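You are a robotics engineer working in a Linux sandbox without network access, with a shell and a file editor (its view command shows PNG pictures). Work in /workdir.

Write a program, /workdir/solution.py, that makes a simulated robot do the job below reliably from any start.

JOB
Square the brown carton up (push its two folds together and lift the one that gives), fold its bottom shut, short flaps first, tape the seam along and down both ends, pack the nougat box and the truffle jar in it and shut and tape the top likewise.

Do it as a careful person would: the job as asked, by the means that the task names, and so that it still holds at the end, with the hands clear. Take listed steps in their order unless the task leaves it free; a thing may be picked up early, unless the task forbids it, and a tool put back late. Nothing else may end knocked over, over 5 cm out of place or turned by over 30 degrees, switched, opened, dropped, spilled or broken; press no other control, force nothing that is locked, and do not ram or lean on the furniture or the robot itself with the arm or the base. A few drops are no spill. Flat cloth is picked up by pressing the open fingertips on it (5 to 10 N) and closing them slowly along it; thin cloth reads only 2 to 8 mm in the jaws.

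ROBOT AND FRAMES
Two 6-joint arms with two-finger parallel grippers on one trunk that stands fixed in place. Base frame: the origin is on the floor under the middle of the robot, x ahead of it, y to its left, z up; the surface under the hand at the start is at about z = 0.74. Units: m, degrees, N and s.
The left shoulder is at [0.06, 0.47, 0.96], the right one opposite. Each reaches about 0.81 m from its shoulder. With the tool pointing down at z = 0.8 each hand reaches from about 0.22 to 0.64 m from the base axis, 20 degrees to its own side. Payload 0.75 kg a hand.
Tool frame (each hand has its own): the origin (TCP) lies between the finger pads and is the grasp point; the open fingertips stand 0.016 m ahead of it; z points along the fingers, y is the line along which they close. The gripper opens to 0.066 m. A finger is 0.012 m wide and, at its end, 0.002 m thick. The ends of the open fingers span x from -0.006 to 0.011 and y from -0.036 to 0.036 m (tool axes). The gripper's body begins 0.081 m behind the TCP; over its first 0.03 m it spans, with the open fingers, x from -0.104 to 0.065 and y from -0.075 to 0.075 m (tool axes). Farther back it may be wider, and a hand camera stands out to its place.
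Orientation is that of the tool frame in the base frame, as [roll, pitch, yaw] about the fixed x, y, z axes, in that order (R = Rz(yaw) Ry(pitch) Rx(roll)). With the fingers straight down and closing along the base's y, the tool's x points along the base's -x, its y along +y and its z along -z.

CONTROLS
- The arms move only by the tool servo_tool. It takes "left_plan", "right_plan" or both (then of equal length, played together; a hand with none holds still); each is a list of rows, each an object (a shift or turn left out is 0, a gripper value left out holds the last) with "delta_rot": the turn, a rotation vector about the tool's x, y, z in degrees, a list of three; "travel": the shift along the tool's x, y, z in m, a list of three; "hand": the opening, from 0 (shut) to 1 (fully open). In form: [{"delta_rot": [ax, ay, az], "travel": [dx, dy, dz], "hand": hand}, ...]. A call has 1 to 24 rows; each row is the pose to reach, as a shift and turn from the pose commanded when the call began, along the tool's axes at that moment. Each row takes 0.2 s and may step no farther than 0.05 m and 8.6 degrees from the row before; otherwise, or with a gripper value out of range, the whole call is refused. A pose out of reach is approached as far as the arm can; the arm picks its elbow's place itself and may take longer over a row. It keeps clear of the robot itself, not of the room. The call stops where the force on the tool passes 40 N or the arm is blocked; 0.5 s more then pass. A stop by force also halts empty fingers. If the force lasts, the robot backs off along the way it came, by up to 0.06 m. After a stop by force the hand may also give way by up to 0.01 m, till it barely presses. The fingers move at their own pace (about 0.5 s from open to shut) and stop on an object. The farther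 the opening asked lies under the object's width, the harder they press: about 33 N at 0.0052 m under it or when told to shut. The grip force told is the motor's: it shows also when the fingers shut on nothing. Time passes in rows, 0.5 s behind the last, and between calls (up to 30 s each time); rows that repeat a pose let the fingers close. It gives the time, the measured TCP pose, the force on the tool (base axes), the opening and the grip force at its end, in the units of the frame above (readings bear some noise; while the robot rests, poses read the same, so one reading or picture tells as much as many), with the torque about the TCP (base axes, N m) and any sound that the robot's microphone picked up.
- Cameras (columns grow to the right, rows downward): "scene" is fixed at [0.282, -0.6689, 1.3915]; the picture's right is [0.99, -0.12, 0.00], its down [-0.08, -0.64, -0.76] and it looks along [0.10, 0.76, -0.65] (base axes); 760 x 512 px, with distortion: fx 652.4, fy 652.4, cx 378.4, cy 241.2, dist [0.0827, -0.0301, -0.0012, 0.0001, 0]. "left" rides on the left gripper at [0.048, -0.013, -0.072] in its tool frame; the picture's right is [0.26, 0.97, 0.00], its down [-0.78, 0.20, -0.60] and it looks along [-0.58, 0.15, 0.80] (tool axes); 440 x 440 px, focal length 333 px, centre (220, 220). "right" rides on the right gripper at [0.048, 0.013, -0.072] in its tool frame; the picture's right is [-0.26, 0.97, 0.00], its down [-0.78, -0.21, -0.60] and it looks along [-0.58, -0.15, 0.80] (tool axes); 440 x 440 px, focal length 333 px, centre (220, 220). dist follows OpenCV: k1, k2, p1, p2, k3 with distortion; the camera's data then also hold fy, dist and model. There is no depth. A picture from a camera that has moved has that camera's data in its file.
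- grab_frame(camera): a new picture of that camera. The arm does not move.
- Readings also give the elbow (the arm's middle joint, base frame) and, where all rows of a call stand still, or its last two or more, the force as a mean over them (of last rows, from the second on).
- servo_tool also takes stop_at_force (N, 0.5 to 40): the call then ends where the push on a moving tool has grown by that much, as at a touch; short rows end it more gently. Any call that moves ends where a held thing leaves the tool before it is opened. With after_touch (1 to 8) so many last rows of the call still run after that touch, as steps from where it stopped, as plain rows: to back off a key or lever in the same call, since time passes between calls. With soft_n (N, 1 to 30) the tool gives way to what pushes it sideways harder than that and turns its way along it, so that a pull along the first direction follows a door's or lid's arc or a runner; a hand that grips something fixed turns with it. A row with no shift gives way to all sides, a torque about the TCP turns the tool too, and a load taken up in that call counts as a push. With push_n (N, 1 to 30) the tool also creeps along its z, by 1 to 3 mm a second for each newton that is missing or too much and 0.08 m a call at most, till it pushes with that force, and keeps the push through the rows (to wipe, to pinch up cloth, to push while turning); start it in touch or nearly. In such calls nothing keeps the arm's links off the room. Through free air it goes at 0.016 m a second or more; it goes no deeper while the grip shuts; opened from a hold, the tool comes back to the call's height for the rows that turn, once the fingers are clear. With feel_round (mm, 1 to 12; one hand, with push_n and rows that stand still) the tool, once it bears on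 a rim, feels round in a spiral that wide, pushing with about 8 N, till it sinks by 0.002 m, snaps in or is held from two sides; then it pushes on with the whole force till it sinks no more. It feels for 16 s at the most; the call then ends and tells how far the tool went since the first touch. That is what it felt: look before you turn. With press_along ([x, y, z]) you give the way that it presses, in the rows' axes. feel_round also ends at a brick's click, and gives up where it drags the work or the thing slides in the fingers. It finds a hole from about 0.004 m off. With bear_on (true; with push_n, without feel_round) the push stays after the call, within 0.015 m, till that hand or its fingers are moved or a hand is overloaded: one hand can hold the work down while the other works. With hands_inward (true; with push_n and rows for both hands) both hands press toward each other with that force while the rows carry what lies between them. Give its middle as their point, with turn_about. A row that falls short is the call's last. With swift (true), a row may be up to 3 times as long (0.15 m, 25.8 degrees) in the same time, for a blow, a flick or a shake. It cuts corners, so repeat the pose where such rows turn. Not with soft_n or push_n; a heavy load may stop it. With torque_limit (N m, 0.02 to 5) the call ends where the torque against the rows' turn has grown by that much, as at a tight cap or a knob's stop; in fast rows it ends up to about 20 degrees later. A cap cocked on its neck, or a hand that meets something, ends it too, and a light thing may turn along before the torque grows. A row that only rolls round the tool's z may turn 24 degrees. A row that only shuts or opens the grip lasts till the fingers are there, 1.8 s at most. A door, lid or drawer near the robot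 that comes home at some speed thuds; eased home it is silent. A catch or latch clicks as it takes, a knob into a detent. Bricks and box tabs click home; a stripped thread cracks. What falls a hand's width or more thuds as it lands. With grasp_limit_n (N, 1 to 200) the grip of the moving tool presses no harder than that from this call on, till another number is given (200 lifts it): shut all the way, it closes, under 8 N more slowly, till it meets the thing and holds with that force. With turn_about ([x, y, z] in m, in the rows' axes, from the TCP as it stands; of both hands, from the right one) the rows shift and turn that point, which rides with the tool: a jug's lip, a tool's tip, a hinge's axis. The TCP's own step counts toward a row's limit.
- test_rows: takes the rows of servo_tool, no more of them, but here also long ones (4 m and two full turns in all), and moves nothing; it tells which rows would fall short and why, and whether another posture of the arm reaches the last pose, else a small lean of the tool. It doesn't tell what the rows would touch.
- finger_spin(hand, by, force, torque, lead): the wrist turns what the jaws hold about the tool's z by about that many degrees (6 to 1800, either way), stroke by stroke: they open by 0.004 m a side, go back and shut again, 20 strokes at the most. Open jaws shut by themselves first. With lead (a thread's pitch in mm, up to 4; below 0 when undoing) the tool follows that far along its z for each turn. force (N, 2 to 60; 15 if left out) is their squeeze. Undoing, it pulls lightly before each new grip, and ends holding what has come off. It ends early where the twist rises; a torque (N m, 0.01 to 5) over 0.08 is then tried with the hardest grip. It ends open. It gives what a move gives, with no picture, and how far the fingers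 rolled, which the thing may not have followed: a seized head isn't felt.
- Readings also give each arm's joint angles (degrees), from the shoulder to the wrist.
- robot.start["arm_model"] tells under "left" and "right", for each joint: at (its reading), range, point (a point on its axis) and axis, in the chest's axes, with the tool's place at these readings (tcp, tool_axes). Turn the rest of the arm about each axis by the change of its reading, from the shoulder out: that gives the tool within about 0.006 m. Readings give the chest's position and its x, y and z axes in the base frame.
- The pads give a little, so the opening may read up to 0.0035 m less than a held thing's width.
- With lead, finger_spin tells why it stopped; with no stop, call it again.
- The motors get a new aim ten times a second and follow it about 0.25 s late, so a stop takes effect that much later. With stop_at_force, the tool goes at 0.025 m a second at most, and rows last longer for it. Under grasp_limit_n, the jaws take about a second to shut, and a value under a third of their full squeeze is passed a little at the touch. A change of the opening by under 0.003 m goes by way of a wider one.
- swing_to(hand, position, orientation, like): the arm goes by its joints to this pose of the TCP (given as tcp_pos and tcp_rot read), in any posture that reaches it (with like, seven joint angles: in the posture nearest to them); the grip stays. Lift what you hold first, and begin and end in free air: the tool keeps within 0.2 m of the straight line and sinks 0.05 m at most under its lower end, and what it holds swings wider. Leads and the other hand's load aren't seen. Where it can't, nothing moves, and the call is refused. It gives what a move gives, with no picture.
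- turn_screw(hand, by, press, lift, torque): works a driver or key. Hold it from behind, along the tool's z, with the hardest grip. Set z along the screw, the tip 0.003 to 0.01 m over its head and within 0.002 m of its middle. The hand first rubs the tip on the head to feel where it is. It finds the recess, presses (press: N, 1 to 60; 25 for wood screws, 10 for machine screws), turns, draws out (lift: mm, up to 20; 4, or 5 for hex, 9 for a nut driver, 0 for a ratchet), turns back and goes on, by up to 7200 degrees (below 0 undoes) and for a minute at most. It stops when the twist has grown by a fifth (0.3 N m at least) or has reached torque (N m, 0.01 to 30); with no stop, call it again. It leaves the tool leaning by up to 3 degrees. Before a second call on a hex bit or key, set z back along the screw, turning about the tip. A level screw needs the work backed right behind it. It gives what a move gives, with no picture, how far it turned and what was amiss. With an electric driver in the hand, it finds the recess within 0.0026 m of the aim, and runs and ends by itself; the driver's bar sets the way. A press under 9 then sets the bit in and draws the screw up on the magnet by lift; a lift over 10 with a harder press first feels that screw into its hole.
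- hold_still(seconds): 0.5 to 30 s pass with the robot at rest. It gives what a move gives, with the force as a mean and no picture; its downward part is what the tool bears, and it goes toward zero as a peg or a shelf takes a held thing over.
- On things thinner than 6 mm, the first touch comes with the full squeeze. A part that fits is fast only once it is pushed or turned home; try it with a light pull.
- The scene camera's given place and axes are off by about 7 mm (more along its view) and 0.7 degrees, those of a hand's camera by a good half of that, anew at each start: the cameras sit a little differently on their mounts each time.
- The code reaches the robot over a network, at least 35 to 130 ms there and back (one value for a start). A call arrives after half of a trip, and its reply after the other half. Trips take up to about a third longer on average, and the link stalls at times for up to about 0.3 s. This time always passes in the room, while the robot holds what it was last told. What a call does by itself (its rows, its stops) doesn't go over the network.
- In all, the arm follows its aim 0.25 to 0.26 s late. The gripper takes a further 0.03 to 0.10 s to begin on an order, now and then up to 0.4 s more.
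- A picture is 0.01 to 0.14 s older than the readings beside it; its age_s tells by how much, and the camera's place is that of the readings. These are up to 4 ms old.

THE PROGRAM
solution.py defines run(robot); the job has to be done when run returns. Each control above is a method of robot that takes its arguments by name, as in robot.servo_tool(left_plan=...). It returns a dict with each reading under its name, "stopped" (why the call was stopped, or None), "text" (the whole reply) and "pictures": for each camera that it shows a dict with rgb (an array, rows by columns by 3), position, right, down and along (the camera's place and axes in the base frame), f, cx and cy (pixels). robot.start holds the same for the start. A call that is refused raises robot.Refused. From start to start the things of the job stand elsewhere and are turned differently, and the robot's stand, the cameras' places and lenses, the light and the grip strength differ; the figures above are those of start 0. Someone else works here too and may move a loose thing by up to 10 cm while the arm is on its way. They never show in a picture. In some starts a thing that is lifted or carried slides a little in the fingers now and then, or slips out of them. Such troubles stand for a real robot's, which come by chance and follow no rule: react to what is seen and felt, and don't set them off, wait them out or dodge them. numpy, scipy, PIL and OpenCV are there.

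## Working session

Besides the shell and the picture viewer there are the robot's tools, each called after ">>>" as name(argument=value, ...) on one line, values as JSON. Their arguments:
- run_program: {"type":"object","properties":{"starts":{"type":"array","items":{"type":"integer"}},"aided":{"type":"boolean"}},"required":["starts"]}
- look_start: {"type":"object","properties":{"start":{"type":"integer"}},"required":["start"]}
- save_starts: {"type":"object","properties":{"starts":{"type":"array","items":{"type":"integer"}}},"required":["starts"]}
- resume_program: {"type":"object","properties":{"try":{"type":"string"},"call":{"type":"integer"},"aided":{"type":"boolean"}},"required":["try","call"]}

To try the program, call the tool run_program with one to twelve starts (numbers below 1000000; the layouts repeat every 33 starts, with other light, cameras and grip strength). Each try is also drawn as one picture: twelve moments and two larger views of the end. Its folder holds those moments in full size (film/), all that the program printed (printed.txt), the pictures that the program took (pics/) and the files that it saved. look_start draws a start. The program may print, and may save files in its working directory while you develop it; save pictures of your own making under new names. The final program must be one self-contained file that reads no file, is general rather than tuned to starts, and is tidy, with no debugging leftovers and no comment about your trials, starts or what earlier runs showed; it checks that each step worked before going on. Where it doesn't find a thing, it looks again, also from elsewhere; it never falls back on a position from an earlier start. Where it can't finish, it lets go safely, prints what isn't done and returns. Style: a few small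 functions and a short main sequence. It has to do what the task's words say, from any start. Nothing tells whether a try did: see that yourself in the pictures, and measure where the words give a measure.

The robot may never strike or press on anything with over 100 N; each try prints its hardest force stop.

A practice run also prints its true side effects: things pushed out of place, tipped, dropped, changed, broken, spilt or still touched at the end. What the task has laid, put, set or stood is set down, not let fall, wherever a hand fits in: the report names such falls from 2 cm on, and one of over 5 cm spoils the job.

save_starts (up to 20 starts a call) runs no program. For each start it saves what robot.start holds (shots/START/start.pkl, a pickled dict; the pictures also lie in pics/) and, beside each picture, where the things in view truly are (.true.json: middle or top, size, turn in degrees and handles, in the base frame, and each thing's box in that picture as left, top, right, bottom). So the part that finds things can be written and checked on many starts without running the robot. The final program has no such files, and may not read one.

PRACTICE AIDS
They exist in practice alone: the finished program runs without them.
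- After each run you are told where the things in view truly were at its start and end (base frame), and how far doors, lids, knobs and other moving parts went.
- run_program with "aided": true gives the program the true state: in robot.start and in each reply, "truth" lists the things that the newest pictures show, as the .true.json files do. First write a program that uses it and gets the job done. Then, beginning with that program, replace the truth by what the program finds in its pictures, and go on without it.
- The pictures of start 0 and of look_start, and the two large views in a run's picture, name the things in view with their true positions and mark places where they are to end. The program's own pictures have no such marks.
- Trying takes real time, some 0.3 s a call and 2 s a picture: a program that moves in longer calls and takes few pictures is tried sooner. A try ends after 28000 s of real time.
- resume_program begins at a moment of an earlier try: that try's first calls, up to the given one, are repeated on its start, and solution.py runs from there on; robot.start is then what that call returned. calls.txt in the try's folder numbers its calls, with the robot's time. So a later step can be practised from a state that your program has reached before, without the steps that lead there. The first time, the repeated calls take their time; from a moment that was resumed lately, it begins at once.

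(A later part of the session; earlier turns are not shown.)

```bash
cd /workdir && cat part/3_vision.py part/4_shapes.py
```

```text
# ---------------------------------------------------------------- vision

BLUE, GREY, WALL, CARD, FLOOR, TAPE, YELLOW, RED, GREEN, DARK, GLOSSY = range(11)
TINTS = [(BLUE, 0, 0), (GREY, 0.14, 0.17), (WALL, 0.19, 0.27), (CARD, 0.3, 0.39),
         (CARD, 0.35, 0.47), (FLOOR, 0.45, 0.29), (TAPE, 0.48, 0.62), (TAPE, 0.47, 0.9),
         (YELLOW, 0.2, 0.54), (YELLOW, 0.15, 0.42), (RED, 0.75, 0.17), (RED, 1.1, 0.25),
         (GREEN, 0.05, 0.8)]  # log(red / green) and log(green / blue), taken from the table's
ALIKE = np.eye(11, dtype=bool)  # for each colour, the classes in which it may show
ALIKE[CARD, TAPE] = ALIKE[GLOSSY, [TAPE, CARD, FLOOR]] = True

# A block or a round post: its frame maps the cube from -1 to 1 onto it.
Part = namedtuple("Part", "frame colour round", defaults=[False])
# The model of a thing: its parts as a function of its state (x, y, heading and more), how far
# each number of the state may vary, and the turn after which the thing looks the same.
Shape = namedtuple("Shape", "name parts spread period")


def table_colour(pictures):
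    """The logarithm of the table's colour: the bluest large area that these pictures show."""
    logs = np.log(np.concatenate([cv2.blur(rgb, (4, 4))[::4, ::4] for rgb in pictures]) + 4.0)
    logs = logs[logs.mean(2) > np.percentile(logs.mean(2), 75) - 0.55]
    warmth = logs[:, 0] - logs[:, 2]
    return np.median(logs[warmth < np.percentile(warmth, 10) + 0.15], axis=0)


def colours_of(rgb, table):
    logs = np.log(cv2.GaussianBlur(rgb, (0, 0), 0.8) + 4.0) - table
    tints = np.array(TINTS)
    gaps = np.linalg.norm(-np.diff(logs)[:, :, None] - tints[:, 1:], axis=3)
    colours = tints[gaps.argmin(2), 0].astype(np.uint8)
    dim = np.where(np.isin(colours, (GREY, WALL)), -0.3, -1.0)
    colours[logs.max(2) < dim] = DARK
    for u, v in map(np.transpose, patches(~np.isin(colours, (BLUE, DARK)))):
        if np.mean(colours[v, u] == RED) > 0.45 and np.mean(colours[v, u] == TAPE) < 0.03:
            colours[v, u] = RED  # the print on a red thing counts as red
    return colours


class View:
    """A hand camera's picture, with the colour class of each pixel."""

    def __init__(self, arm, picture):
        self.arm, self.motors = arm, arm.joints(arm.read)
        self.rgb = np.float32(picture["rgb"])
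        self.colours = colours_of(self.rgb, arm.table_colour)
        self.focal, self.centre = picture["f"], np.array([picture["cx"], picture["cy"]]) - 0.5
        self.place()

    def place(self):
        """Work out, by the arm's present calibration, where the picture was taken."""
        self.tool = self.arm.chain(self.motors + self.arm.offsets)[0]
        self.camera = self.tool @ self.arm.mount

    def pixels(self, points):
        local = (points - self.camera[:3, 3]) @ self.camera[:3, :3]
        return self.focal * local[..., :2] / np.maximum(local[..., 2:], 0.01) + self.centre

    def rays(self, pixels):
        return (pixels - self.centre) / self.focal @ self.camera[:3, :2].T + self.camera[:3, 2]

    def on_level(self, pixels, height):
        rays, eye = self.rays(pixels), self.camera[:3, 3]
        return eye + rays * (height - eye[2]) / np.minimum(rays[..., 2:], -0.01)

    def colour(self, pixels):
        u, v = np.moveaxis(np.rint(pixels).astype(int) + 1, -1, 0)
        framed = np.pad(self.colours, 1, constant_values=DARK)
        return framed[v.clip(0, len(framed) - 1), u.clip(0, len(framed.T) - 1)]

    def cast(self, parts, pixels):
        """Depth and colour of the nearest part behind each pixel; colour -1 where there is none."""
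        depth, colour = np.full(len(pixels), np.inf), np.full(len(pixels), -1)
        for part in parts:
            inverse = np.linalg.inv(part.frame)
            eye, ray = at(inverse, self.camera[:3, 3]), self.rays(pixels) @ inverse[:3, :3].T + 1e-9
            near, far = np.sort([(-1 - eye) / ray, (1 - eye) / ray], axis=0)
            near, far = near.max(1), far.min(1)
            if part.round:
                a, b = (ray[:, :2] ** 2).sum(1), ray[:, :2] @ eye[:2]
                root = np.sqrt(np.maximum(b * b - a * (eye[:2] @ eye[:2] - 1), 0))
                near, far = np.maximum(near, (-b - root) / a), np.minimum(far, (root - b) / a)
            hit = (0 < near) & (near < far) & (near < depth)
            depth[hit], colour[hit] = near[hit], part.colour
        return depth, colour


def rim(part, eye):
    """Points on a part's edges and the edges' directions there, in its own frame."""
    steps = np.linspace(-0.9, 0.9, 10)
    if part.round:
        ring = np.array([[cos(a), sin(a), 0] for a in range(0, 360, 10)])
        eye = at(np.linalg.inv(part.frame), eye) * [1, 1, 0]
        graze = np.degrees(np.arccos(min(1, 1 / np.linalg.norm(eye))))
        pairs = [(p + end * Z, np.cross(Z, p)) for p in ring for end in (-1, 1)]
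        pairs += [(rot(Z, a) @ unit(eye) + s * Z, Z) for a in (-graze, graze) for s in steps]
    else:
        pairs = [(np.roll([s, a, b], i), np.roll(X, i))
                 for i in range(3) if np.linalg.norm(part.frame[:3, i]) > 0.004
                 for s, a, b in product(steps, (-1, 1), (-1, 1))]
    return np.array(pairs).swapaxes(0, 1)


def outline(view, parts):
    """Where the model's colour should end in a view: part, point on it, pixel, outward normal."""
    rims = [rim(part, view.camera[:3, 3]) for part in parts]
    index = np.repeat(np.arange(len(parts)), [len(r[0]) for r in rims])
    local, along = np.concatenate(rims, axis=1)
    points = on_parts(parts, index, local)
    pixels = view.pixels(points)
    normal = (view.pixels(on_parts(parts, index, local + 0.01 * along)) - pixels)[:, ::-1] * [1, -1]
    normal /= np.linalg.norm(normal, axis=1)[:, None] + 1e-9
    own = np.array([part.colour for part in parts])[index]
    same = [view.cast(parts, pixels + step * normal)[1] == own for step in (-4, -0.3, 0.3, 4)]
    normal[same[2]] *= -1
    depth = (points - view.camera[:3, 3]) @ view.camera[:3, 2]
    seen = (depth > 0.02) & (view.cast(parts, pixels)[0] > depth - 0.003)
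    keep = seen & (same[0] == same[1]) & (same[1] != same[2]) & (same[2] == same[3])
    return index[keep], local[keep], pixels[keep], normal[keep]


def on_parts(parts, index, local):
    frames = np.array([part.frame for part in parts])[index]
    return np.einsum("nij,nj->ni", frames[:, :3, :3], local) + frames[:, :3, 3]


def match(view, parts, reach):
    """The outline, each pixel moved by up to reach onto the edge that the picture shows."""
    index, local, pixels, normal = outline(view, parts)
    steps = np.arange(-reach - 4, reach + 5)
    colours = view.colour(pixels[:, None] + steps[:, None] * normal[:, None])
    inside = ALIKE[np.array([part.colour for part in parts])[index, None], colours]
    outside = ~inside & (colours != DARK)
    edges = inside[:, 1:-7] & inside[:, 2:-6] & inside[:, 3:-5] & ~inside[:, 4:-4]
    edges &= outside[:, 7:-1] & outside[:, 8:]
    nearest = np.where(edges, np.abs(steps[4:-4]), np.inf).argmin(1)
    keep = edges.any(1)
    pixels = pixels + (steps[4:-4][nearest, None] - 0.5) * normal
    index, local, pixels, normal = index[keep], local[keep], pixels[keep], normal[keep]
    if keep.any():
        line = np.float32(pixels[:, None] + np.linspace(-3, 3, 13)[:, None] * normal[:, None])
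        rgb = cv2.remap(view.rgb, line[..., 0], line[..., 1], cv2.INTER_LINEAR)
        rgb -= rgb[:, -1:]
        share = (rgb * rgb[:, :1]).sum(2) / ((rgb[:, :1] ** 2).sum(2) + 1)
        pixels = pixels + (share.clip(0, 1).sum(1)[:, None] - 6.5) / 2 * normal
    return index, local, pixels, normal


def misfit(view, parts, matches):
    index, local, pixels, normal = matches
    return ((view.pixels(on_parts(parts, index, local)) - pixels) * normal).sum(1)


def solve(residuals, x, noise, rounds):
    """Least squares that heeds outliers little; each unknown is expected within 1 of 0."""
    for _ in range(rounds):
        r = residuals(x)
        slopes = np.array([(residuals(x + 1e-3 * e) - r) / 1e-3 for e in np.eye(len(x))])
        weighted = slopes / (max(noise, 2 * np.median(np.abs(np.r_[r, 0]))) ** 2 + r ** 2)
        x = x - np.linalg.solve(weighted @ slopes.T + np.eye(len(x)), weighted @ r + x)
    return x


def fit(views, shape, guess, reaches=(24, 12, 6, 3)):
    """The state near a guess in which the shape's outline lies best on the pictures' edges."""
    spread = np.array(shape.spread, float)
    free = np.diag(spread)[spread > 0]
    change = np.zeros(len(free))
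    for reach in reaches:
        matches = [match(view, shape.parts(guess + change @ free), reach) for view in views]

        def residuals(trial):
            parts = shape.parts(guess + trial @ free)
            return np.concatenate([misfit(v, parts, m) for v, m in zip(views, matches)])

        change = solve(residuals, change, reach / 4, 2)
    return guess + change @ free


def agreement(views, parts):
    """How well the parts' area and that of their colours overlap in the pictures, from 0 to 1."""
    both = either = 0
    for view in views:
        grid = np.mgrid[1:len(view.colours.T):3, 1:len(view.colours):3].T
        shown = view.colour(grid)
        hues = [part.colour for part in parts if part.colour != DARK]
        model = np.isin(view.cast(parts, grid.reshape(-1, 2))[1].reshape(shown.shape), hues)
        near = cv2.dilate(np.uint8(model), np.ones((13, 13))) > 0
        alike = ALIKE[hues].any(0)[shown]
        both += (model & alike).sum()
        missed = model & ~alike & (shown != DARK)
        either += (near & alike).sum() + np.where(shown == BLUE, 1, 0.5)[missed].sum()
    return both / (either + 3)


def patches(mask):
    """The pixels of each of a mask's patches, the largest first."""
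    mask = cv2.morphologyEx(np.uint8(mask), cv2.MORPH_OPEN, np.ones((3, 3)))
    _, labels, stats, _ = cv2.connectedComponentsWithStats(mask)
    areas = stats[1:, cv2.CC_STAT_AREA]
    return [np.argwhere(labels == i + 1)[:, ::-1] for i in np.argsort(-areas) if areas[i] > 200]


def locate(views, shape, guess, others=()):
    """A thing's state and its agreement; failing the guess, each patch of its colour is tried."""
    def score(state, views=views):
        parts = shape.parts(state)
        x, y, z = middle_of(parts)
        possible = 0.15 < x < 0.8 and abs(y) < 0.8 and np.all(distances([[x, y, z]], others) > 0.015)
        return possible and agreement(views, parts)

    def onto(view, patch, turn):
        parts = shape.parts(np.r_[0, 0, guess[2] + turn, guess[3:]])
        middle = middle_of(parts[:1] if parts[0].round else parts)
        spot = view.on_level(patch.mean(0), middle[2]) - middle
        trial = np.r_[spot[:2], guess[2] + turn, guess[3:]]
        return score(trial, [view]), list(trial)

    state = fit(views, shape, guess)
    if score(state) < 0.91:
        turns, colour = range(-shape.period // 2, shape.period // 2, 20), shape.parts(guess)[0].colour
        trials = sorted(max(onto(view, patch, turn) for turn in turns)
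                        for view in views for patch in patches(view.colours == colour)[:3])
        rivals = [fit(views, shape, fit(views, shape, np.array(trial), (60, 40)))
                  for merit, trial in trials[-3:] if merit]
        state = max([state] + rivals, key=lambda trial: score(trial) + 0.03 * (trial is state))
    return state, score(state)


# ---------------------------------------------------------------- the things

LENGTH, WIDTH, FLAP, BOARD = 0.2, 0.14, 0.071, 0.003
ROLL, CORNER, LOWER, UPPER = 3, 4, 5, 6  # places in the carton's state; four flaps from UPPER on
# middle, direction along it, outward normal, half length and half height, in the carton's frame
Wall = namedtuple("Wall", "middle along out length height")


def block(T, centre, half, colour=DARK, round=False):
    return Part(T @ pose(centre, np.diag(half)), colour, round)


def distances(points, parts):
    """How far each point is from the nearest of the parts."""
    nearest = np.inf
    for part in parts:
        local = np.abs(at(np.linalg.inv(part.frame), points))
        if part.round:
            local[:, 0], local[:, 1] = np.hypot(local[:, 0], local[:, 1]), 0
        beyond = np.maximum(local - 1, 0) * np.linalg.norm(part.frame[:3, :3], axis=0)
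        nearest = np.minimum(nearest, np.linalg.norm(beyond, axis=1))
    return nearest


def middle_of(parts):
    return np.mean([part.frame[:3, 3] for part in parts], axis=0)


def on_table(state, height=0, R=np.eye(3)):
    return pose([state[0], state[1], TABLE + height], rot(Z, state[2]) @ R)


def walls(corner):
    """The four walls at this corner angle, a long one first. The carton's x is along its seam."""
    across = WIDTH / 2 * rot(Z, corner) @ X
    posts = [a * LENGTH / 2 * X + b * across for a, b in ((-1, -1), (1, -1), (1, 1), (-1, 1))]
    result = []
    for a, b, height in zip(posts, posts[1:] + posts[:1], (0.0505, 0.047) * 2):
        along = unit(b - a)
        out = along[[1, 0, 2]] * [1, -1, 0]
        result.append(Wall((a + b + BOARD * out) / 2, along, out, (b - a) @ along / 2, height))
    return result


def panels(T, corner, lower=0, upper=(0, 0, 0, 0)):
    """The carton's walls and flaps. A flap's angle is 0 when straight and 90 when shut."""
    parts = []
    for wall, fold in zip(walls(corner), upper):
        W = T @ pose(wall.middle, np.column_stack([wall.along, -wall.out, Z]))
        parts.append(block(W, 0, [wall.length, BOARD / 2, wall.height], CARD))
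        for end, angle in ((1, fold), (-1, lower)):
            hinge = W @ pose(end * wall.height * Z, rot(X, -end * angle))
            half = [wall.length - BOARD, BOARD / 2, FLAP / 2]
            parts.append(block(hinge, end * FLAP / 2 * Z, half, CARD))
    return parts


def flat_parts(state):
    """The state ends with a tilt and a rise that take up an uncalibrated camera's error."""
    return panels(on_table(state, 0.006 + state[5], rot([*state[3:5], 0]) @ rot(X, 90)), 2.4)


def carton_pose(state, pitch=0):
    """The carton's middle and axes as it rests on the table."""
    R = rot(Y, pitch) @ rot(X, state[ROLL])
    heights = [part.frame[2] for part in
               panels(pose(0, R), state[CORNER], state[LOWER], state[UPPER:].clip(0))]
    return on_table(state, max(np.abs(row[:3]).sum() - row[3] for row in heights), R)


def carton_parts(state):
    return panels(carton_pose(state), state[CORNER], state[LOWER], state[UPPER:])


def nougat_parts(state):
    """The state ends with the height of what it stands on."""
    return [block(on_table(state, state[3]), 0.017 * Z, [0.065, 0.025, 0.017], RED)]


def jar_parts(state):
    """The state ends with the height of what it stands on."""
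    T = on_table(state, state[3])
    return [block(T, 0.066 * Z, [0.0235, 0.0235, 0.006], YELLOW, True),
            block(T, 0.027 * Z, [0.026, 0.026, 0.027], DARK, True)]


def gun_parts(T, tape=GLOSSY):
    """Hub, roll, handle, roller and the tape to it. The origin is in the roller; x is forward."""
    return [block(T, [-0.104, 0.06, 0], [0.038, 0.038, 0.025], RED, True),
            block(T, [-0.104, 0.06, 0], [0.055, 0.055, 0.024], tape, True),
            block(T, [-0.2285, 0.034, 0], [0.066, 0.0105, 0.0135], RED),
            block(T, 0, [0.012, 0.012, 0.024], tape, True),
            block(T @ pose([-0.0335, 0.0415, 0], rot(Z, -63.5)), 0, [0.048, 0.0005, 0.024], tape)]


FLAT = Shape("flat carton", flat_parts, (0.03, 0.03, 10, 0, 0, 0), 180)
CARTON = Shape("carton", carton_parts, (0.03, 0.03, 10, 0, 4, 0, 8, 8, 8, 8), 180)
NOUGAT = Shape("nougat box", nougat_parts, (0.03, 0.03, 10, 0), 180)
JAR = Shape("truffle jar", jar_parts, (0.03, 0.03, 0, 0), 20)
GUN = Shape("tape gun", lambda state: gun_parts(on_table(state, 0.029)), (0.03, 0.03, 10), 360)
```

```bash
cd /workdir && cat part/6_seeing.py part/7_items.py
```

```text
# ---------------------------------------------------------------- finding and calibrating

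def viewpoints(rig, arm, target, nearest=0.3):
    """Varied tool poses, in reach and in free air, from which the hand's camera sees a point."""
    farthest = 0.44 if rig.site is None else 0.6
    for R in Rotation.random(20000, rig.dice).as_matrix():
        T = arm.facing(target, R, nearest * rig.dice.uniform(1, 1.4))
        steep = (T @ arm.mount)[2, 2] < -0.62 and T[2, 3] > TABLE + 0.19
        if steep and 0.2 < T[0, 3] < farthest and arm.ease([T]) > 12 and rig.room(arm, [T])[0] > 0.06:
            yield T


def with_best_flaps(views, state):
    """The carton's state with each upper flap at the angle that suits the pictures best."""
    for i in range(UPPER, len(state)):
        trials = [np.r_[state[:i], angle, state[i + 1:]] for angle in (state[i], *range(-90, 91, 15))]
        state = max(trials, key=lambda trial: agreement(views, carton_parts(trial))
                    - 0.004 * (trial[i] != state[i]))
    return state


def find(rig, shape, arms):
    """Where a thing is, seen from where these hands are or, failing that, from elsewhere."""
    guess = rig.things[shape]
    for stray in (0, 0.05, 0.1, 0.1, 0.15, None):
        views = rig.look(arms)
        state, score = locate(views, shape, guess, rig.parts(but=shape) * (shape != CARTON))
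        if shape == CARTON and state[ROLL] == 0:
            state, score = locate(views, shape, with_best_flaps(views, state))
        if score > 0.8:
            rig.things[shape] = state
            return state
        for arm in arms if stray is not None else ():
            target = middle_of(shape.parts(guess)) + rot(Z, rig.dice.uniform(0, 360)) @ X * stray
            rig.travel(arm, next(viewpoints(rig, arm, target), arm.home))
    raise Trouble(f"the {shape.name} is not to be seen as it should be")


def watch(rig, shape, arms):
    """Find a thing from above and from each hand's own side."""
    target = middle_of(shape.parts(rig.things[shape]))
    for arm in arms:
        poses = [arm.facing(target, lean(unit([-back, arm.side, 0]), tilt), 0.39)
                 for tilt, back in product((15, 25, 5), (0.2, 1, 5))]
        free = (T for T in poses if arm.ease([T]) > 5 and rig.room(arm, [T])[0] > 0.04)
        rig.travel(arm, next(free, arm.home))
    rig.grip(arms, OPEN)
    return find(rig, shape, arms)


def recheck(rig, shape, arms, play=0.012):
    """A last look before the hands close in, since someone may have moved the thing."""
    before, goal = on_table(rig.things[shape]), arms[0].goal
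    now = on_table(find(rig, shape, arms))
    if any(apart(before, now) > [play, 12]) or arms[0].goal is not goal:
        raise Trouble(f"the {shape.name} is no longer where it was")


def glance(rig, arms):
    """The same for the opened carton, which fills much of the picture from near by."""
    views, before = rig.look(arms), rig.things[CARTON]
    now = fit(views, CARTON._replace(spread=(0.03, 0.03, 10, *[0] * 7)), before)
    shifted = any(apart(on_table(before), on_table(now)) > [0.012, 6])
    if shifted or agreement(views, carton_parts(now)) < 0.6:
        raise Trouble("the carton is no longer where it was")


def fingertips(views):
    """The pixels of the open fingers' near corners: the tips of what is dark in every view."""
    dark = np.uint8(np.mean([view.colours == DARK for view in views], axis=0) > 0.7)
    fingers = sorted(patches(dark)[:2], key=lambda patch: patch[:, 0].mean())
    return np.array([patch[np.argmax(patch @ [inward, -1])]
                     for patch, inward in zip(fingers, (0.5, -0.5))])


def adjust(rig, views, states):
    """Fit both arms' joint offsets and camera mounts so that all views show the same carton."""
    matches = [match(view, flat_parts(state), 3) for view, state in zip(views, states)]
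    tips = {arm: fingertips([view for view in views if view.arm is arm]) for arm in rig.arms}
    corners = np.array([[0.008, -0.0342, 0.016], [0.008, 0.0342, 0.016]])

    def residuals(x):
        rig.things[FLAT] = np.r_[states[0][:3] + x[:3] * FLAT.spread[:3], 0, 0, 0]
        for arm, own in zip(rig.arms, x[3:].reshape(2, 12)):
            arm.offsets = own[:6] * [2, 1, 1, 4, 3, 5]
            arm.mount = MOUNTS[arm.name] @ pose(0.004 * own[6:9], rot(own[9:], 0.3))
        parts, errors = flat_parts(rig.things[FLAT]), []
        for view, matched in zip(views, matches):
            view.place()
            errors += [misfit(view, parts, matched),
                       (view.pixels(at(view.tool, corners)) - tips[view.arm]).ravel() / 2]
        return np.concatenate(errors)

    residuals(solve(residuals, np.zeros(27), 1.5, 7))


def calibrate(rig):
    """Picture the flat carton from many sides and learn each arm's errors; gives the views."""
    loose = FLAT._replace(spread=(0.03, 0.03, 10, 5, 5, 0.02))
    views, states, state = [], [], np.array([0.4, 0, -90, 0, 0, 0])
    for arm in rig.arms:
        rig.travel(arm, arm.facing(on_table(state)[:3, 3], lean(arm.side * Y, 0), 0.42))
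        state = locate(rig.look([arm]), loose, state * [1, 1, 1, 0, 0, 0])[0]
        poses = list(islice(viewpoints(rig, arm, on_table(state)[:3, 3]), 12))
        while poses:
            poses.sort(key=lambda T: -np.abs(arm.joints(T) - arm.joints(arm.goal)).max())
            rig.travel(arm, poses.pop())
            view, = rig.look([arm])
            seen, score = locate([view], loose, state * [1, 1, 1, 0, 0, 0])
            if score > 0.9:
                views, states, state = views + [view], states + [seen], seen
        rig.travel(arm, arm.home)
        if sum(view.arm is arm for view in views) < 8:
            raise Trouble("the flat carton is not to be seen")
    adjust(rig, views, states)
    rig.relax()
    if min(agreement([view], flat_parts(rig.things[FLAT])) for view in views) < 0.92:
        raise Trouble("the views of the flat carton disagree")
    return views


def slot_contrast(views, state):
    """The usual contrast where the dark slots between the flat carton's upper flaps should be."""
    across = at(on_table(state, 0.01), np.linspace([[-0.036, -0.09, 0], [-0.036, 0.09, 0]],
                                                   [[-0.024, -0.09, 0], [-0.024, 0.09, 0]], 13))
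    lines = [cv2.remap(view.rgb, np.float32(view.pixels(across)), None, cv2.INTER_LINEAR)
             for view in views]
    return np.median(np.ptp(lines, axis=1))


def is_table(rig, points):
    """Which of these points the first pictures show to be bare table."""
    return sum(view.colour(view.pixels(points)) == BLUE for view in rig.overview) > 0


def survey(rig):
    """Calibrate, find the four things and choose the place to work at."""
    rig.things = {}
    for arm in rig.arms:
        rig.travel(arm, arm.home)
    rig.overview = calibrate(rig)
    flat = rig.things[FLAT]
    flat[2] += max((0, 180), key=lambda turn: slot_contrast(rig.overview, flat[:3] + turn * Z))
    for x, y in ((0.36, 0.25), (0.52, 0.3), (0.5, 0.55), (0.38, 0.55)):
        for arm in rig.arms:
            target = np.array([x, arm.side * y, TABLE]) + rig.dice.uniform(-0.02, 0.02, 3)
            rig.travel(arm, arm.facing(target, lean(-X, 0), 0.42))
        rig.overview += rig.look(rig.arms)
    for shape in (GUN, NOUGAT, JAR):
        rig.things[shape], score = locate(rig.overview, shape, np.zeros(len(shape.spread)), rig.parts())
        if score < 0.6:
            raise Trouble(f"the {shape.name} is not to be seen")
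    rig.gun_home = rig.things[GUN]
    choose_site(rig)


def choose_site(rig):
    """Work as near as the table's front edge allows, and keep off what stands at its back."""
    depths = np.arange(0.15, 0.8, 0.005)
    lines = [np.linspace([x, -0.15, TABLE], [x, 0.15, TABLE], 7) for x in depths]
    free = [all(is_table(rig, line) | (distances(line, rig.parts()) < 0.02)) for line in lines]
    bounds = np.r_[0, depths[~np.array(free)], 1]
    beyond = np.searchsorted(bounds, rig.things[FLAT][0])
    rig.site = np.array([max(0.36, bounds[beyond - 1] + 0.09), -0.02])
    rig.furniture.append(block(pose([bounds[beyond], 0, TABLE], rot(Y, 30)), 0.15 * (X + Z),
                               [0.15, 0.3, 0.17]))


# ---------------------------------------------------------------- taking and setting down

# Where a thing is gripped, its width there, its weight, and balls that fill it.
Grip = namedtuple("Grip", "point width weight balls")
GRIPS = {NOUGAT: Grip(0.027 * Z, 0.05, 1.5, [[x, 0, 0.02, 0.028] for x in (0, -0.045, 0.045)]),
         JAR: Grip(0.056 * Z, 0.05, 1.5, [[0, 0, 0.03, 0.035]]),
         GUN: Grip(np.array([-0.19, 0.034, 0.029]), 0.022, 3,
                   [[-0.11, 0.055, 0.029, 0.06], [-0.01, 0.01, 0.029, 0.03]])}


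def arm_for(rig, shape):
    return rig.left if rig.things[shape][1] > 0 else rig.right


def close_on(rig, arm, shape, grip):
    """Grip a thing; the grip is the tool's pose in the thing's frame on the table."""
    rig.grip([arm], OPEN)
    rig.travel(arm, on_table(rig.things[shape], 0.06) @ grip)
    recheck(rig, shape, [arm])
    rig.move({arm: [on_table(rig.things[shape], height) @ grip for height in (0.04, 0)]}, 0.06)
    rig.grip([arm], 0)
    if abs(arm.gap - GRIPS[shape].width) > 0.006:
        raise Trouble(f"the fingers missed the {shape.name}")


def carry(arm, shape, origin, grip):
    balls = np.array(GRIPS[shape].balls)
    balls[:, :3] = at(np.linalg.inv(grip), balls[:, :3])
    arm.hold((shape, origin, grip), GRIPS[shape].weight, balls)


def lift(rig, arm, shape, grip, height):
    carry(arm, shape, rig.things.pop(shape), grip)
    rig.move({arm: [moved(arm.goal, height * Z)]}, 0.08)


def set_down(rig, arm, place, T, height=0.1):
    """Lower what the hand holds onto its place, where the tool has the pose T, and let go."""
    shape = arm.held[0]
    rig.travel(arm, moved(T, height * Z))
    rig.move({arm: [moved(T, 0.01 * Z)]})
    arm.weight = 0
    rig.move({arm: [(T, -Z)]}, 0.03)
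    let_go(rig, arm, shape, place, height)


def let_go(rig, arm, shape, place, height):
    arm.hold(None)
    rig.things[shape] = place
    rig.grip([arm], min(OPEN, GRIPS[shape].width + 0.011))
    rig.move({arm: [moved(arm.goal, height * Z)]})


def free_place(rig, arm, shape, turns):
    """The nearest place on bare table where a thing is out of the way of the work."""
    now = rig.things[shape]
    others, flat = rig.parts(but=shape), flat_parts(rig.things[FLAT])
    work = [block(on_table([*rig.site, 0]), 0, [0.2, 0.36, 0.1])]

    def merit(state):
        points = np.vstack([at(part.frame, [X + Y, X - Y, Y - X, -X - Y]) for part in shape.parts(state)])
        points[:, 2] = TABLE
        around = np.vstack([points + 0.02 * d for d in (X, -X, Y, -Y)])
        bare = is_table(rig, around) | (distances(around, rig.parts()) < 0.05)
        grip = at(on_table(state), GRIPS[shape].point)
        reach = np.linalg.norm((grip - arm.shoulder)[:2])
        return min(distances(points, work).min() - 0.02, distances(points, flat).min() - 0.1,
                   distances(points, others).min() - 0.08, 0.51 - reach, grip[0] - (0.42 if shape == GUN else 0.31),
                   bare.mean() - 1) - 0.02 * np.linalg.norm(state[:2] - now[:2])

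    grid = product(np.arange(0.24, 0.7, 0.03), arm.side * np.arange(0.33, 0.75, 0.03), turns)
    return max([np.r_[spot, now[3:]] for spot in grid] + [now] * (shape != GUN), key=merit)


def put_aside(rig, shape):
    arm = arm_for(rig, shape)
    state = watch(rig, shape, [arm])
    place = free_place(rig, arm, shape, [0])
    if place is not state:
        turns = range(0, 360, max(shape.period, 45))
        grips = [pose(GRIPS[shape].point, rot(Z, turn) @ lean(X, 0)) for turn in turns]
        _, _, first, last = rig.choose(
            (arm, [on_table(state) @ a, on_table(place) @ b], a, b) for a, b in product(grips, grips))
        close_on(rig, arm, shape, first)
        lift(rig, arm, shape, first, 0.1)
        set_down(rig, arm, place, on_table(place) @ last)
        find(rig, shape, [arm])


def slide_gun(rig, place):
    arm, grip = rig.right, pose(GRIPS[GUN].point, lean(-X, 10))
    watch(rig, GUN, [arm])
    close_on(rig, arm, GUN, grip)
    rig.move({arm: [(arm.goal, Z), (on_table(place) @ grip, Z), on_table(place) @ grip]}, 0.05)
    let_go(rig, arm, GUN, place, 0.1)
    if any(apart(on_table(watch(rig, GUN, [arm])), on_table(place)) > [0.03, 8]):
        raise Trouble("the tape gun did not come to its place")


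def put_in(rig, shape, carton):
    """Set a thing into the half of the carton that is farther from its hand."""
    arm = arm_for(rig, shape)
    state = watch(rig, shape, [arm])
    aside, turn, roll = (0.027, 180, 8) if shape == NOUGAT else (0.033, 90, 0)
    spot = at(on_table(carton), -arm.side * aside * Y)
    place = np.r_[spot[:2], carton[2] + arm.side * turn, 2 * BOARD]
    grips = [pose(GRIPS[shape].point, rot(Z, turn) @ lean(X, 12))
             for turn in range(0, 360, max(shape.period, 45))]
    grip = rig.choose((arm, [on_table(state) @ grip], grip) for grip in grips)[2]
    close_on(rig, arm, shape, grip)
    lift(rig, arm, shape, grip, 0.12)
    rig.travel(rig.other(arm), rig.other(arm).home)
    grip = pose(GRIPS[shape].point, rot(X, arm.side * roll) @ lean(X, 12))
    set_down(rig, arm, place, on_table(place, 0.007 + 0.025 * sin(roll)) @ grip, 0.17)


def is_inside(state, carton):
    x, y, _ = rot(Z, -carton[2]) @ (state[:3] - carton[:3])
    return abs(x) < LENGTH / 2 and abs(y) < WIDTH / 2


def pack(rig, shape):
    carton = watch(rig, CARTON, rig.arms)
    if not is_inside(rig.things[shape], carton):
        put_in(rig, shape, carton)
    for arm in rig.arms[::-1 if shape == JAR else 1]:
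        rig.travel(rig.other(arm), rig.other(arm).home)
        rig.travel(arm, arm.facing(on_table(carton)[:3, 3], lean(-arm.side * Y, -27), 0.37))
        state, score = locate(rig.look([arm]), shape, rig.things[shape])
        if score > 0.5 and is_inside(state, carton):
            rig.things[shape] = state
            return
    rig.things[shape] = rig.things[shape] * [1, 1, 1, 0]
    watch(rig, shape, rig.arms)
    raise Trouble(f"the {shape.name} is not in the carton")


def tidy_up(rig):
    slide_gun(rig, rig.gun_home)
    for arm in rig.arms:
        rig.travel(arm, arm.home)


def ready_gun(rig):
    slide_gun(rig, free_place(rig, rig.right, GUN, [-20]))
```

```bash
cd /workdir && cat part/8_carton.py
```

```text
# ---------------------------------------------------------------- squaring the carton up

def at_edge(arm, state, across, tilt, forward=0):
    """The shut fingertips against a fold of the flat carton or, across, against its flaps.

    Gives the tool's pose and the direction away from the carton.
    """
    out = on_table(state)[:3, int(across)]
    out = out * arm.side * np.sign(out[1])
    along = arm.side * np.cross(Z, out)
    edge = on_table(state)[:3, 3] + (0.1225 if across else 0.171) * out
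    R = rot(Y, forward) @ rot(along, arm.side * tilt) @ lean(along, 0)
    return placing(FINGERTIP, edge, R), out


def flank(rig, edges):
    """Set the fingertips down beside two edges; gives how high each hand feels the table to be."""
    beside = {arm: moved(T, 0.015 * out) for arm, (T, out) in edges.items()}
    for arm, T in beside.items():
        rig.travel(arm, moved(T, 0.06 * Z))
    recheck(rig, FLAT, rig.arms, 0.007)
    rig.grip(rig.arms, 0)
    rig.move({arm: [moved(T, 0.008 * Z), (T, -5 * Z)] for arm, T in beside.items()}, 0.04)
    return {arm: at(arm.tool(), FINGERTIP)[2] - TABLE for arm in rig.arms}


def line_up(rig):
    """Slide the flat carton between both hands to the work place, its giving fold to the right."""
    for _ in range(6):
        state = watch(rig, FLAT, rig.arms)
        miss = np.r_[rig.site - state[:2], np.clip(wrap(-90 - state[2]), -50, 50), 0, 0, 0]
        if np.linalg.norm(miss[:2]) < 0.025 and abs(miss[2]) < 5:
            return
        across = abs(sin(state[2] + miss[2] / 2)) < 0.7
        edges = {}
        for arm in rig.arms:
            options = [[at_edge(arm, stage, across, *angles) for stage in np.linspace(state, state + miss, 9)]
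                       for angles in product((10, 20, 30, 0), (0, -12, 20, 35))]
            edges[arm] = rig.choose((arm, [T for T, _ in way], way) for way in options)[2]
        felt = flank(rig, {arm: way[0] for arm, way in edges.items()})
        rig.move({arm: [(moved(T, (felt[arm] + 0.002) * Z), -4 * out) for T, out in [(arm.goal, 0 * Z)] + way]
                  for arm, way in edges.items()}, 0.05)
        rig.things[FLAT] = state + miss
        rig.move({arm: [arm.goal] + [moved(arm.goal, 0.015 * way[-1][1] + rise * Z) for rise in (0.002, 0.08)]
                  for arm, way in edges.items()})
    raise Trouble("the flat carton does not come to the work place")


def fold_ways(rig, felt, wall, floor, force):
    """Waypoints at the two folds, with the right wall and the lower one raised by these angles."""
    tilt = np.interp(wall + floor, [18, 70, 100, 130], [30, 48, 48, 65])
    (left, out), (right, _) = [at_edge(arm, rig.things[FLAT], False, tilt) for arm in rig.arms]
    slide = -0.3 * WIDTH * max(0, cos(18) - cos(wall)) * out
    left = moved(left, slide + LENGTH * ((cos(floor) - 1) * out + sin(floor) * Z))
    right = moved(right, slide + WIDTH * ((1 - cos(wall)) * out + sin(wall) * Z))
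    push = force * unit(right[:3, 3] - left[:3, 3])
    return {rig.left: (moved(left, (felt[rig.left] + 0.0018) * Z), push),
            rig.right: (moved(right, (felt[rig.right] + 0.0076) * Z), -push)}


def check_carton(rig, state):
    """See that the carton has come to this state; if not, go by what was known before."""
    known = dict(rig.things)
    rig.things.pop(FLAT, None)
    rig.things[CARTON] = state
    try:
        if abs(watch(rig, CARTON, rig.arms)[CORNER] - 90) > 15:
            raise Trouble("the carton is not square")
    except Trouble:
        rig.things = known
        raise


def square(rig):
    """Push the folds together, lift the one that gives, and bend past square so that it stays."""
    line_up(rig)
    edges = {arm: at_edge(arm, rig.things[FLAT], False, 30) for arm in rig.arms}
    ways, out = partial(fold_ways, rig, flank(rig, edges)), edges[rig.left][1]
    rig.move({arm: [moved(T, 0.01 * arm.side * out)] for arm, (T, _) in ways(0, 0, 0).items()})
    rig.sweep(ways, (0, 0, 0), (0, 0, 12), (20, 0, 10), (40, 0, 4), speed=0.04)
    wanted = apart(rig.left.goal, rig.right.goal)[0]
    if abs(apart(rig.left.tool(), rig.right.tool())[0] - wanted) > 0.011:
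        rig.sweep(ways, (40, 0, 4), (0, 0, 8), (0, 0, 0))
        raise Trouble("the fold does not give")
    rig.sweep(ways, (40, 0, 4), (100, 0, 3), speed=0.04)
    rig.sweep(ways, (100, 0, 3), (93, 10, 2), (90, 48, 2))
    rig.wait(8)
    rig.sweep(ways, (90, 48, 2), (90, 30, 1), (92, 0, 0))
    rig.move({arm: [moved(arm.goal, 0.04 * arm.side * out + 0.004 * Z)] for arm in rig.arms}, 0.03)
    rig.move({arm: [moved(arm.goal, 0.04 * arm.side * out + 0.08 * Z)] for arm in rig.arms})
    check_carton(rig, np.r_[rig.things[FLAT][:3] + 0.02 * out, 90, 88, np.zeros(5)])


def lead(rig, heading_to):
    """Pinch a long flap and by it stand the carton upright on the work place."""
    state = watch(rig, CARTON, rig.arms)
    goal = np.r_[rig.site, state[2] + wrap(heading_to - state[2], 180), 0, state[CORNER:]]
    shares = np.linspace(0, 1, 13)
    stages = [moved(carton_pose(state + s * (goal - state)), 0.008 * sin(180 * s) * Z) for s in shares]

    def path(wall, end, tilt, roll, bend):
        crease = wall.middle + wall.height * Z
        pinch = pose(0.057 * Z + 0.02 * end, lean(end, tilt) @ rot(Z, roll))
        held = [T @ pose(crease, rot(wall.along, bend * (1 - s) ** 2)) @ pinch
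                for s, T in zip(shares, stages)]
        first = pose(at(stages[0], crease + pinch[:3, 3]), held[0][:3, :3])
        return [moved(first, 0.04 * stages[0][:3, 2]), first, *held, moved(held[-1], 0.05 * Z)]

    arm, way = rig.choose(product(rig.arms, [path(*option) for option in product(
        walls(state[CORNER])[::2], (X, -X), (0, 20, 35), (0, 180), (0, state[ROLL] / 4))]))
    rig.travel(arm, way[0])
    glance(rig, [arm])
    rig.grip([arm], 0.04)
    rig.move({arm: way[1:3]}, 0.06)
    rig.grip([arm], 0)
    rig.move({arm: way[3:-1]}, 0.08)
    rig.grip([arm], 0.04)
    rig.move({arm: way[-1:]})
    check_carton(rig, goal)


def stand_up(rig):
    lead(rig, -90)


def turn_for_taping(rig):
    """Turn the seam so that the right arm can take the tape gun along all of it."""
    lead(rig, np.interp(rig.site[0], [0.36, 0.42], [-26, -32]))


def turn_over(rig):
    """Hold the carton between both hands by its long walls and turn it upside down."""
    state = watch(rig, CARTON, rig.arms)

    def ways(share, rise, off, force):
        place = state[:2] + share * (rig.site - state[:2])
        turn = np.interp(share, [0, 0.3, 0.7, 1], [state[2], -15, -15, -25])
        T = moved(carton_pose(np.r_[place, turn, state[ROLL:]], -180 * share), rise * Z)
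        result = {}
        for arm in rig.arms:
            out = arm.side * Y
            R = rot(out, -20) @ axes(-out, Z) @ rot(Y, -25 * T[2, 2])
            result[arm] = (T @ placing(FINGERTIP, (WIDTH / 2 + BOARD + off) * out, R),
                           T[:3, :3] @ out * -force)
        return result

    for arm, (T, _) in ways(0, 0.06, 0.04, 0).items():
        rig.travel(arm, T)
    glance(rig, rig.arms)
    rig.grip(rig.arms, 0.046)
    rig.sweep(ways, (0, 0.06, 0.04, 0), (0, 0, 0.02, 0), (0, 0, 0, 0), (0, 0, 0, 6), (0, 0.015, 0, 6))
    rig.sweep(ways, *[(share, 0.015, 0, 6) for share in np.linspace(0, 1, 4)], speed=0.1)
    rig.sweep(ways, (1, 0.015, 0, 6), (1, 0, 0, 6), (1, 0, 0, 0), (1, 0, 0.03, 0), (1, 0.06, 0.05, 0))
    check_carton(rig, np.r_[rig.site, -25, 0, 90, 90, np.zeros(4)])


# ---------------------------------------------------------------- flaps

# A flap's place in the carton's state, the middle of its crease and its wall's outward normal.
Hinge = namedtuple("Hinge", "index middle out")


def hinges(rig, state, first):
    """For each hand one of the long flaps (first is 0) or of the short ones (first is 1)."""
    T = carton_pose(state)
    pair = [Hinge(UPPER + i, at(T, middle @ out * out + height * Z), T[:3, :3] @ out)
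            for i, (middle, _, out, _, height) in enumerate(walls(state[CORNER]))][first::2]
    return dict(zip(rig.arms, sorted(pair, key=lambda hinge: -hinge.out[1])))


def flap_ways(flaps, turns, angle, radius, force, off=BOARD):
    """Waypoints with the fingertips on the flaps, so far from the crease and off the middle plane."""
    ways = {}
    for arm, hinge in flaps.items():
        normal = cos(angle) * hinge.out + sin(angle) * Z
        spot = hinge.middle + radius * (cos(angle) * Z - sin(angle) * hinge.out) + off * normal
        edge = -0.006 * np.clip(3 * np.sign(off) * normal @ turns[arm][:, 0], -1, 1)
        ways[arm] = placing(FINGERTIP + edge * X, spot, turns[arm]), -force * normal
    return ways


def come_to(rig, ways):
    """Bring the hands down onto these waypoints from above."""
    for arm, (T, _) in ways.items():
        rig.travel(arm, moved(T, 0.03 * Z - 0.03 * T[:3, 2]))
    glance(rig, list(ways))
    rig.move({arm: [way] for arm, way in ways.items()})


def check_flaps(rig, flaps, least, most):
    rig.move({arm: [moved(arm.goal, 0.04 * Z - 0.04 * arm.goal[:3, 2])] for arm in rig.arms})
    state = watch(rig, CARTON, rig.arms)
    if not all(least < state[hinge.index] < most for hinge in flaps.values()):
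        raise Trouble("a flap does not stay where it was folded")


def fold_short_flaps(rig):
    """Fold them in and well past shut, so that they spring back to about level."""
    state = watch(rig, CARTON, rig.arms)
    flaps = hinges(rig, state, 1)
    turns = {arm: lean(hinge.out, 32) for arm, hinge in flaps.items()}
    far = flaps[rig.right].out
    if far[0] > 0.5:  # too far to lean outward: reach in from the side with shut fingers
        turns[rig.right] = lean(np.cross(far, Z), 30) @ rot(X, -10)
        rig.grip([rig.right], 0)
    ways = partial(flap_ways, flaps, turns)
    come_to(rig, ways(0, 0.055, 0, 0.025))
    rig.sweep(ways, (0, 0.055, 0, 0.025), (0, 0.052, 0, BOARD))
    rig.sweep(ways, (0, 0.052, 0), (20, 0.052, 2), (50, 0.052, 3), (85, 0.052, 3), (115, 0.052, 3),
              (40, 0.052, 0), (50, 0.028, 0), (100, 0.028, 4), (138, 0.028, 7))
    rig.wait(6)
    rig.sweep(ways, (138, 0.028, 7), (100, 0.028, 2), (70, 0.028, 0))
    state[UPPER + 1::2] = 83
    check_flaps(rig, flaps, 55, 120)


def fold_long_flaps(rig):
    """Fold them shut and crease them; they spring back about half way."""
    state = watch(rig, CARTON, rig.arms)
    flaps = hinges(rig, state, 0)
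    ways = partial(flap_ways, flaps, {arm: lean(hinge.out, 60) for arm, hinge in flaps.items()})
    start = state[UPPER::2].min() - 20
    under = ways(start, 0.055, 0)
    come_to(rig, {arm: (moved(T, 0.035 * flaps[arm].out), push) for arm, (T, push) in under.items()})
    rig.move({arm: [way] for arm, way in under.items()})
    angles = [start] + [angle for angle in range(0, 91, 15) if angle > start]
    rig.sweep(ways, *[(angle, 0.055, np.clip(angle / 10, 0, 4)) for angle in angles])
    rig.wait(4)
    rig.sweep(ways, (90, 0.055, 4), (70, 0.055, 0), (30, 0.055, 0))
    state[UPPER::2] = 48
    check_flaps(rig, flaps, 33, 100)


def spread_flaps(rig):
    """Bend the long flaps outward to let the hands in."""
    state = watch(rig, CARTON, rig.arms)
    flaps = hinges(rig, state, 0)
    turns = {arm: lean(hinge.out, 35) @ rot(Z, 180 * (arm is rig.left)) for arm, hinge in flaps.items()}
    ways = partial(flap_ways, flaps, turns)
    come_to(rig, ways(0, 0.095, 0, -0.028))
    rig.sweep(ways, (0, 0.095, 0, -0.028), (0, 0.058, 0, -0.028), (-30, 0.055, -2, -BOARD),
              (-110, 0.055, -4, -BOARD))
    rig.wait(4)
    rig.sweep(ways, (-110, 0.055, -4, -BOARD), (-90, 0.055, 0, -BOARD), (-30, 0.055, 0, -BOARD))
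    state[UPPER::2] = -62
    check_flaps(rig, flaps, -100, -45)
```

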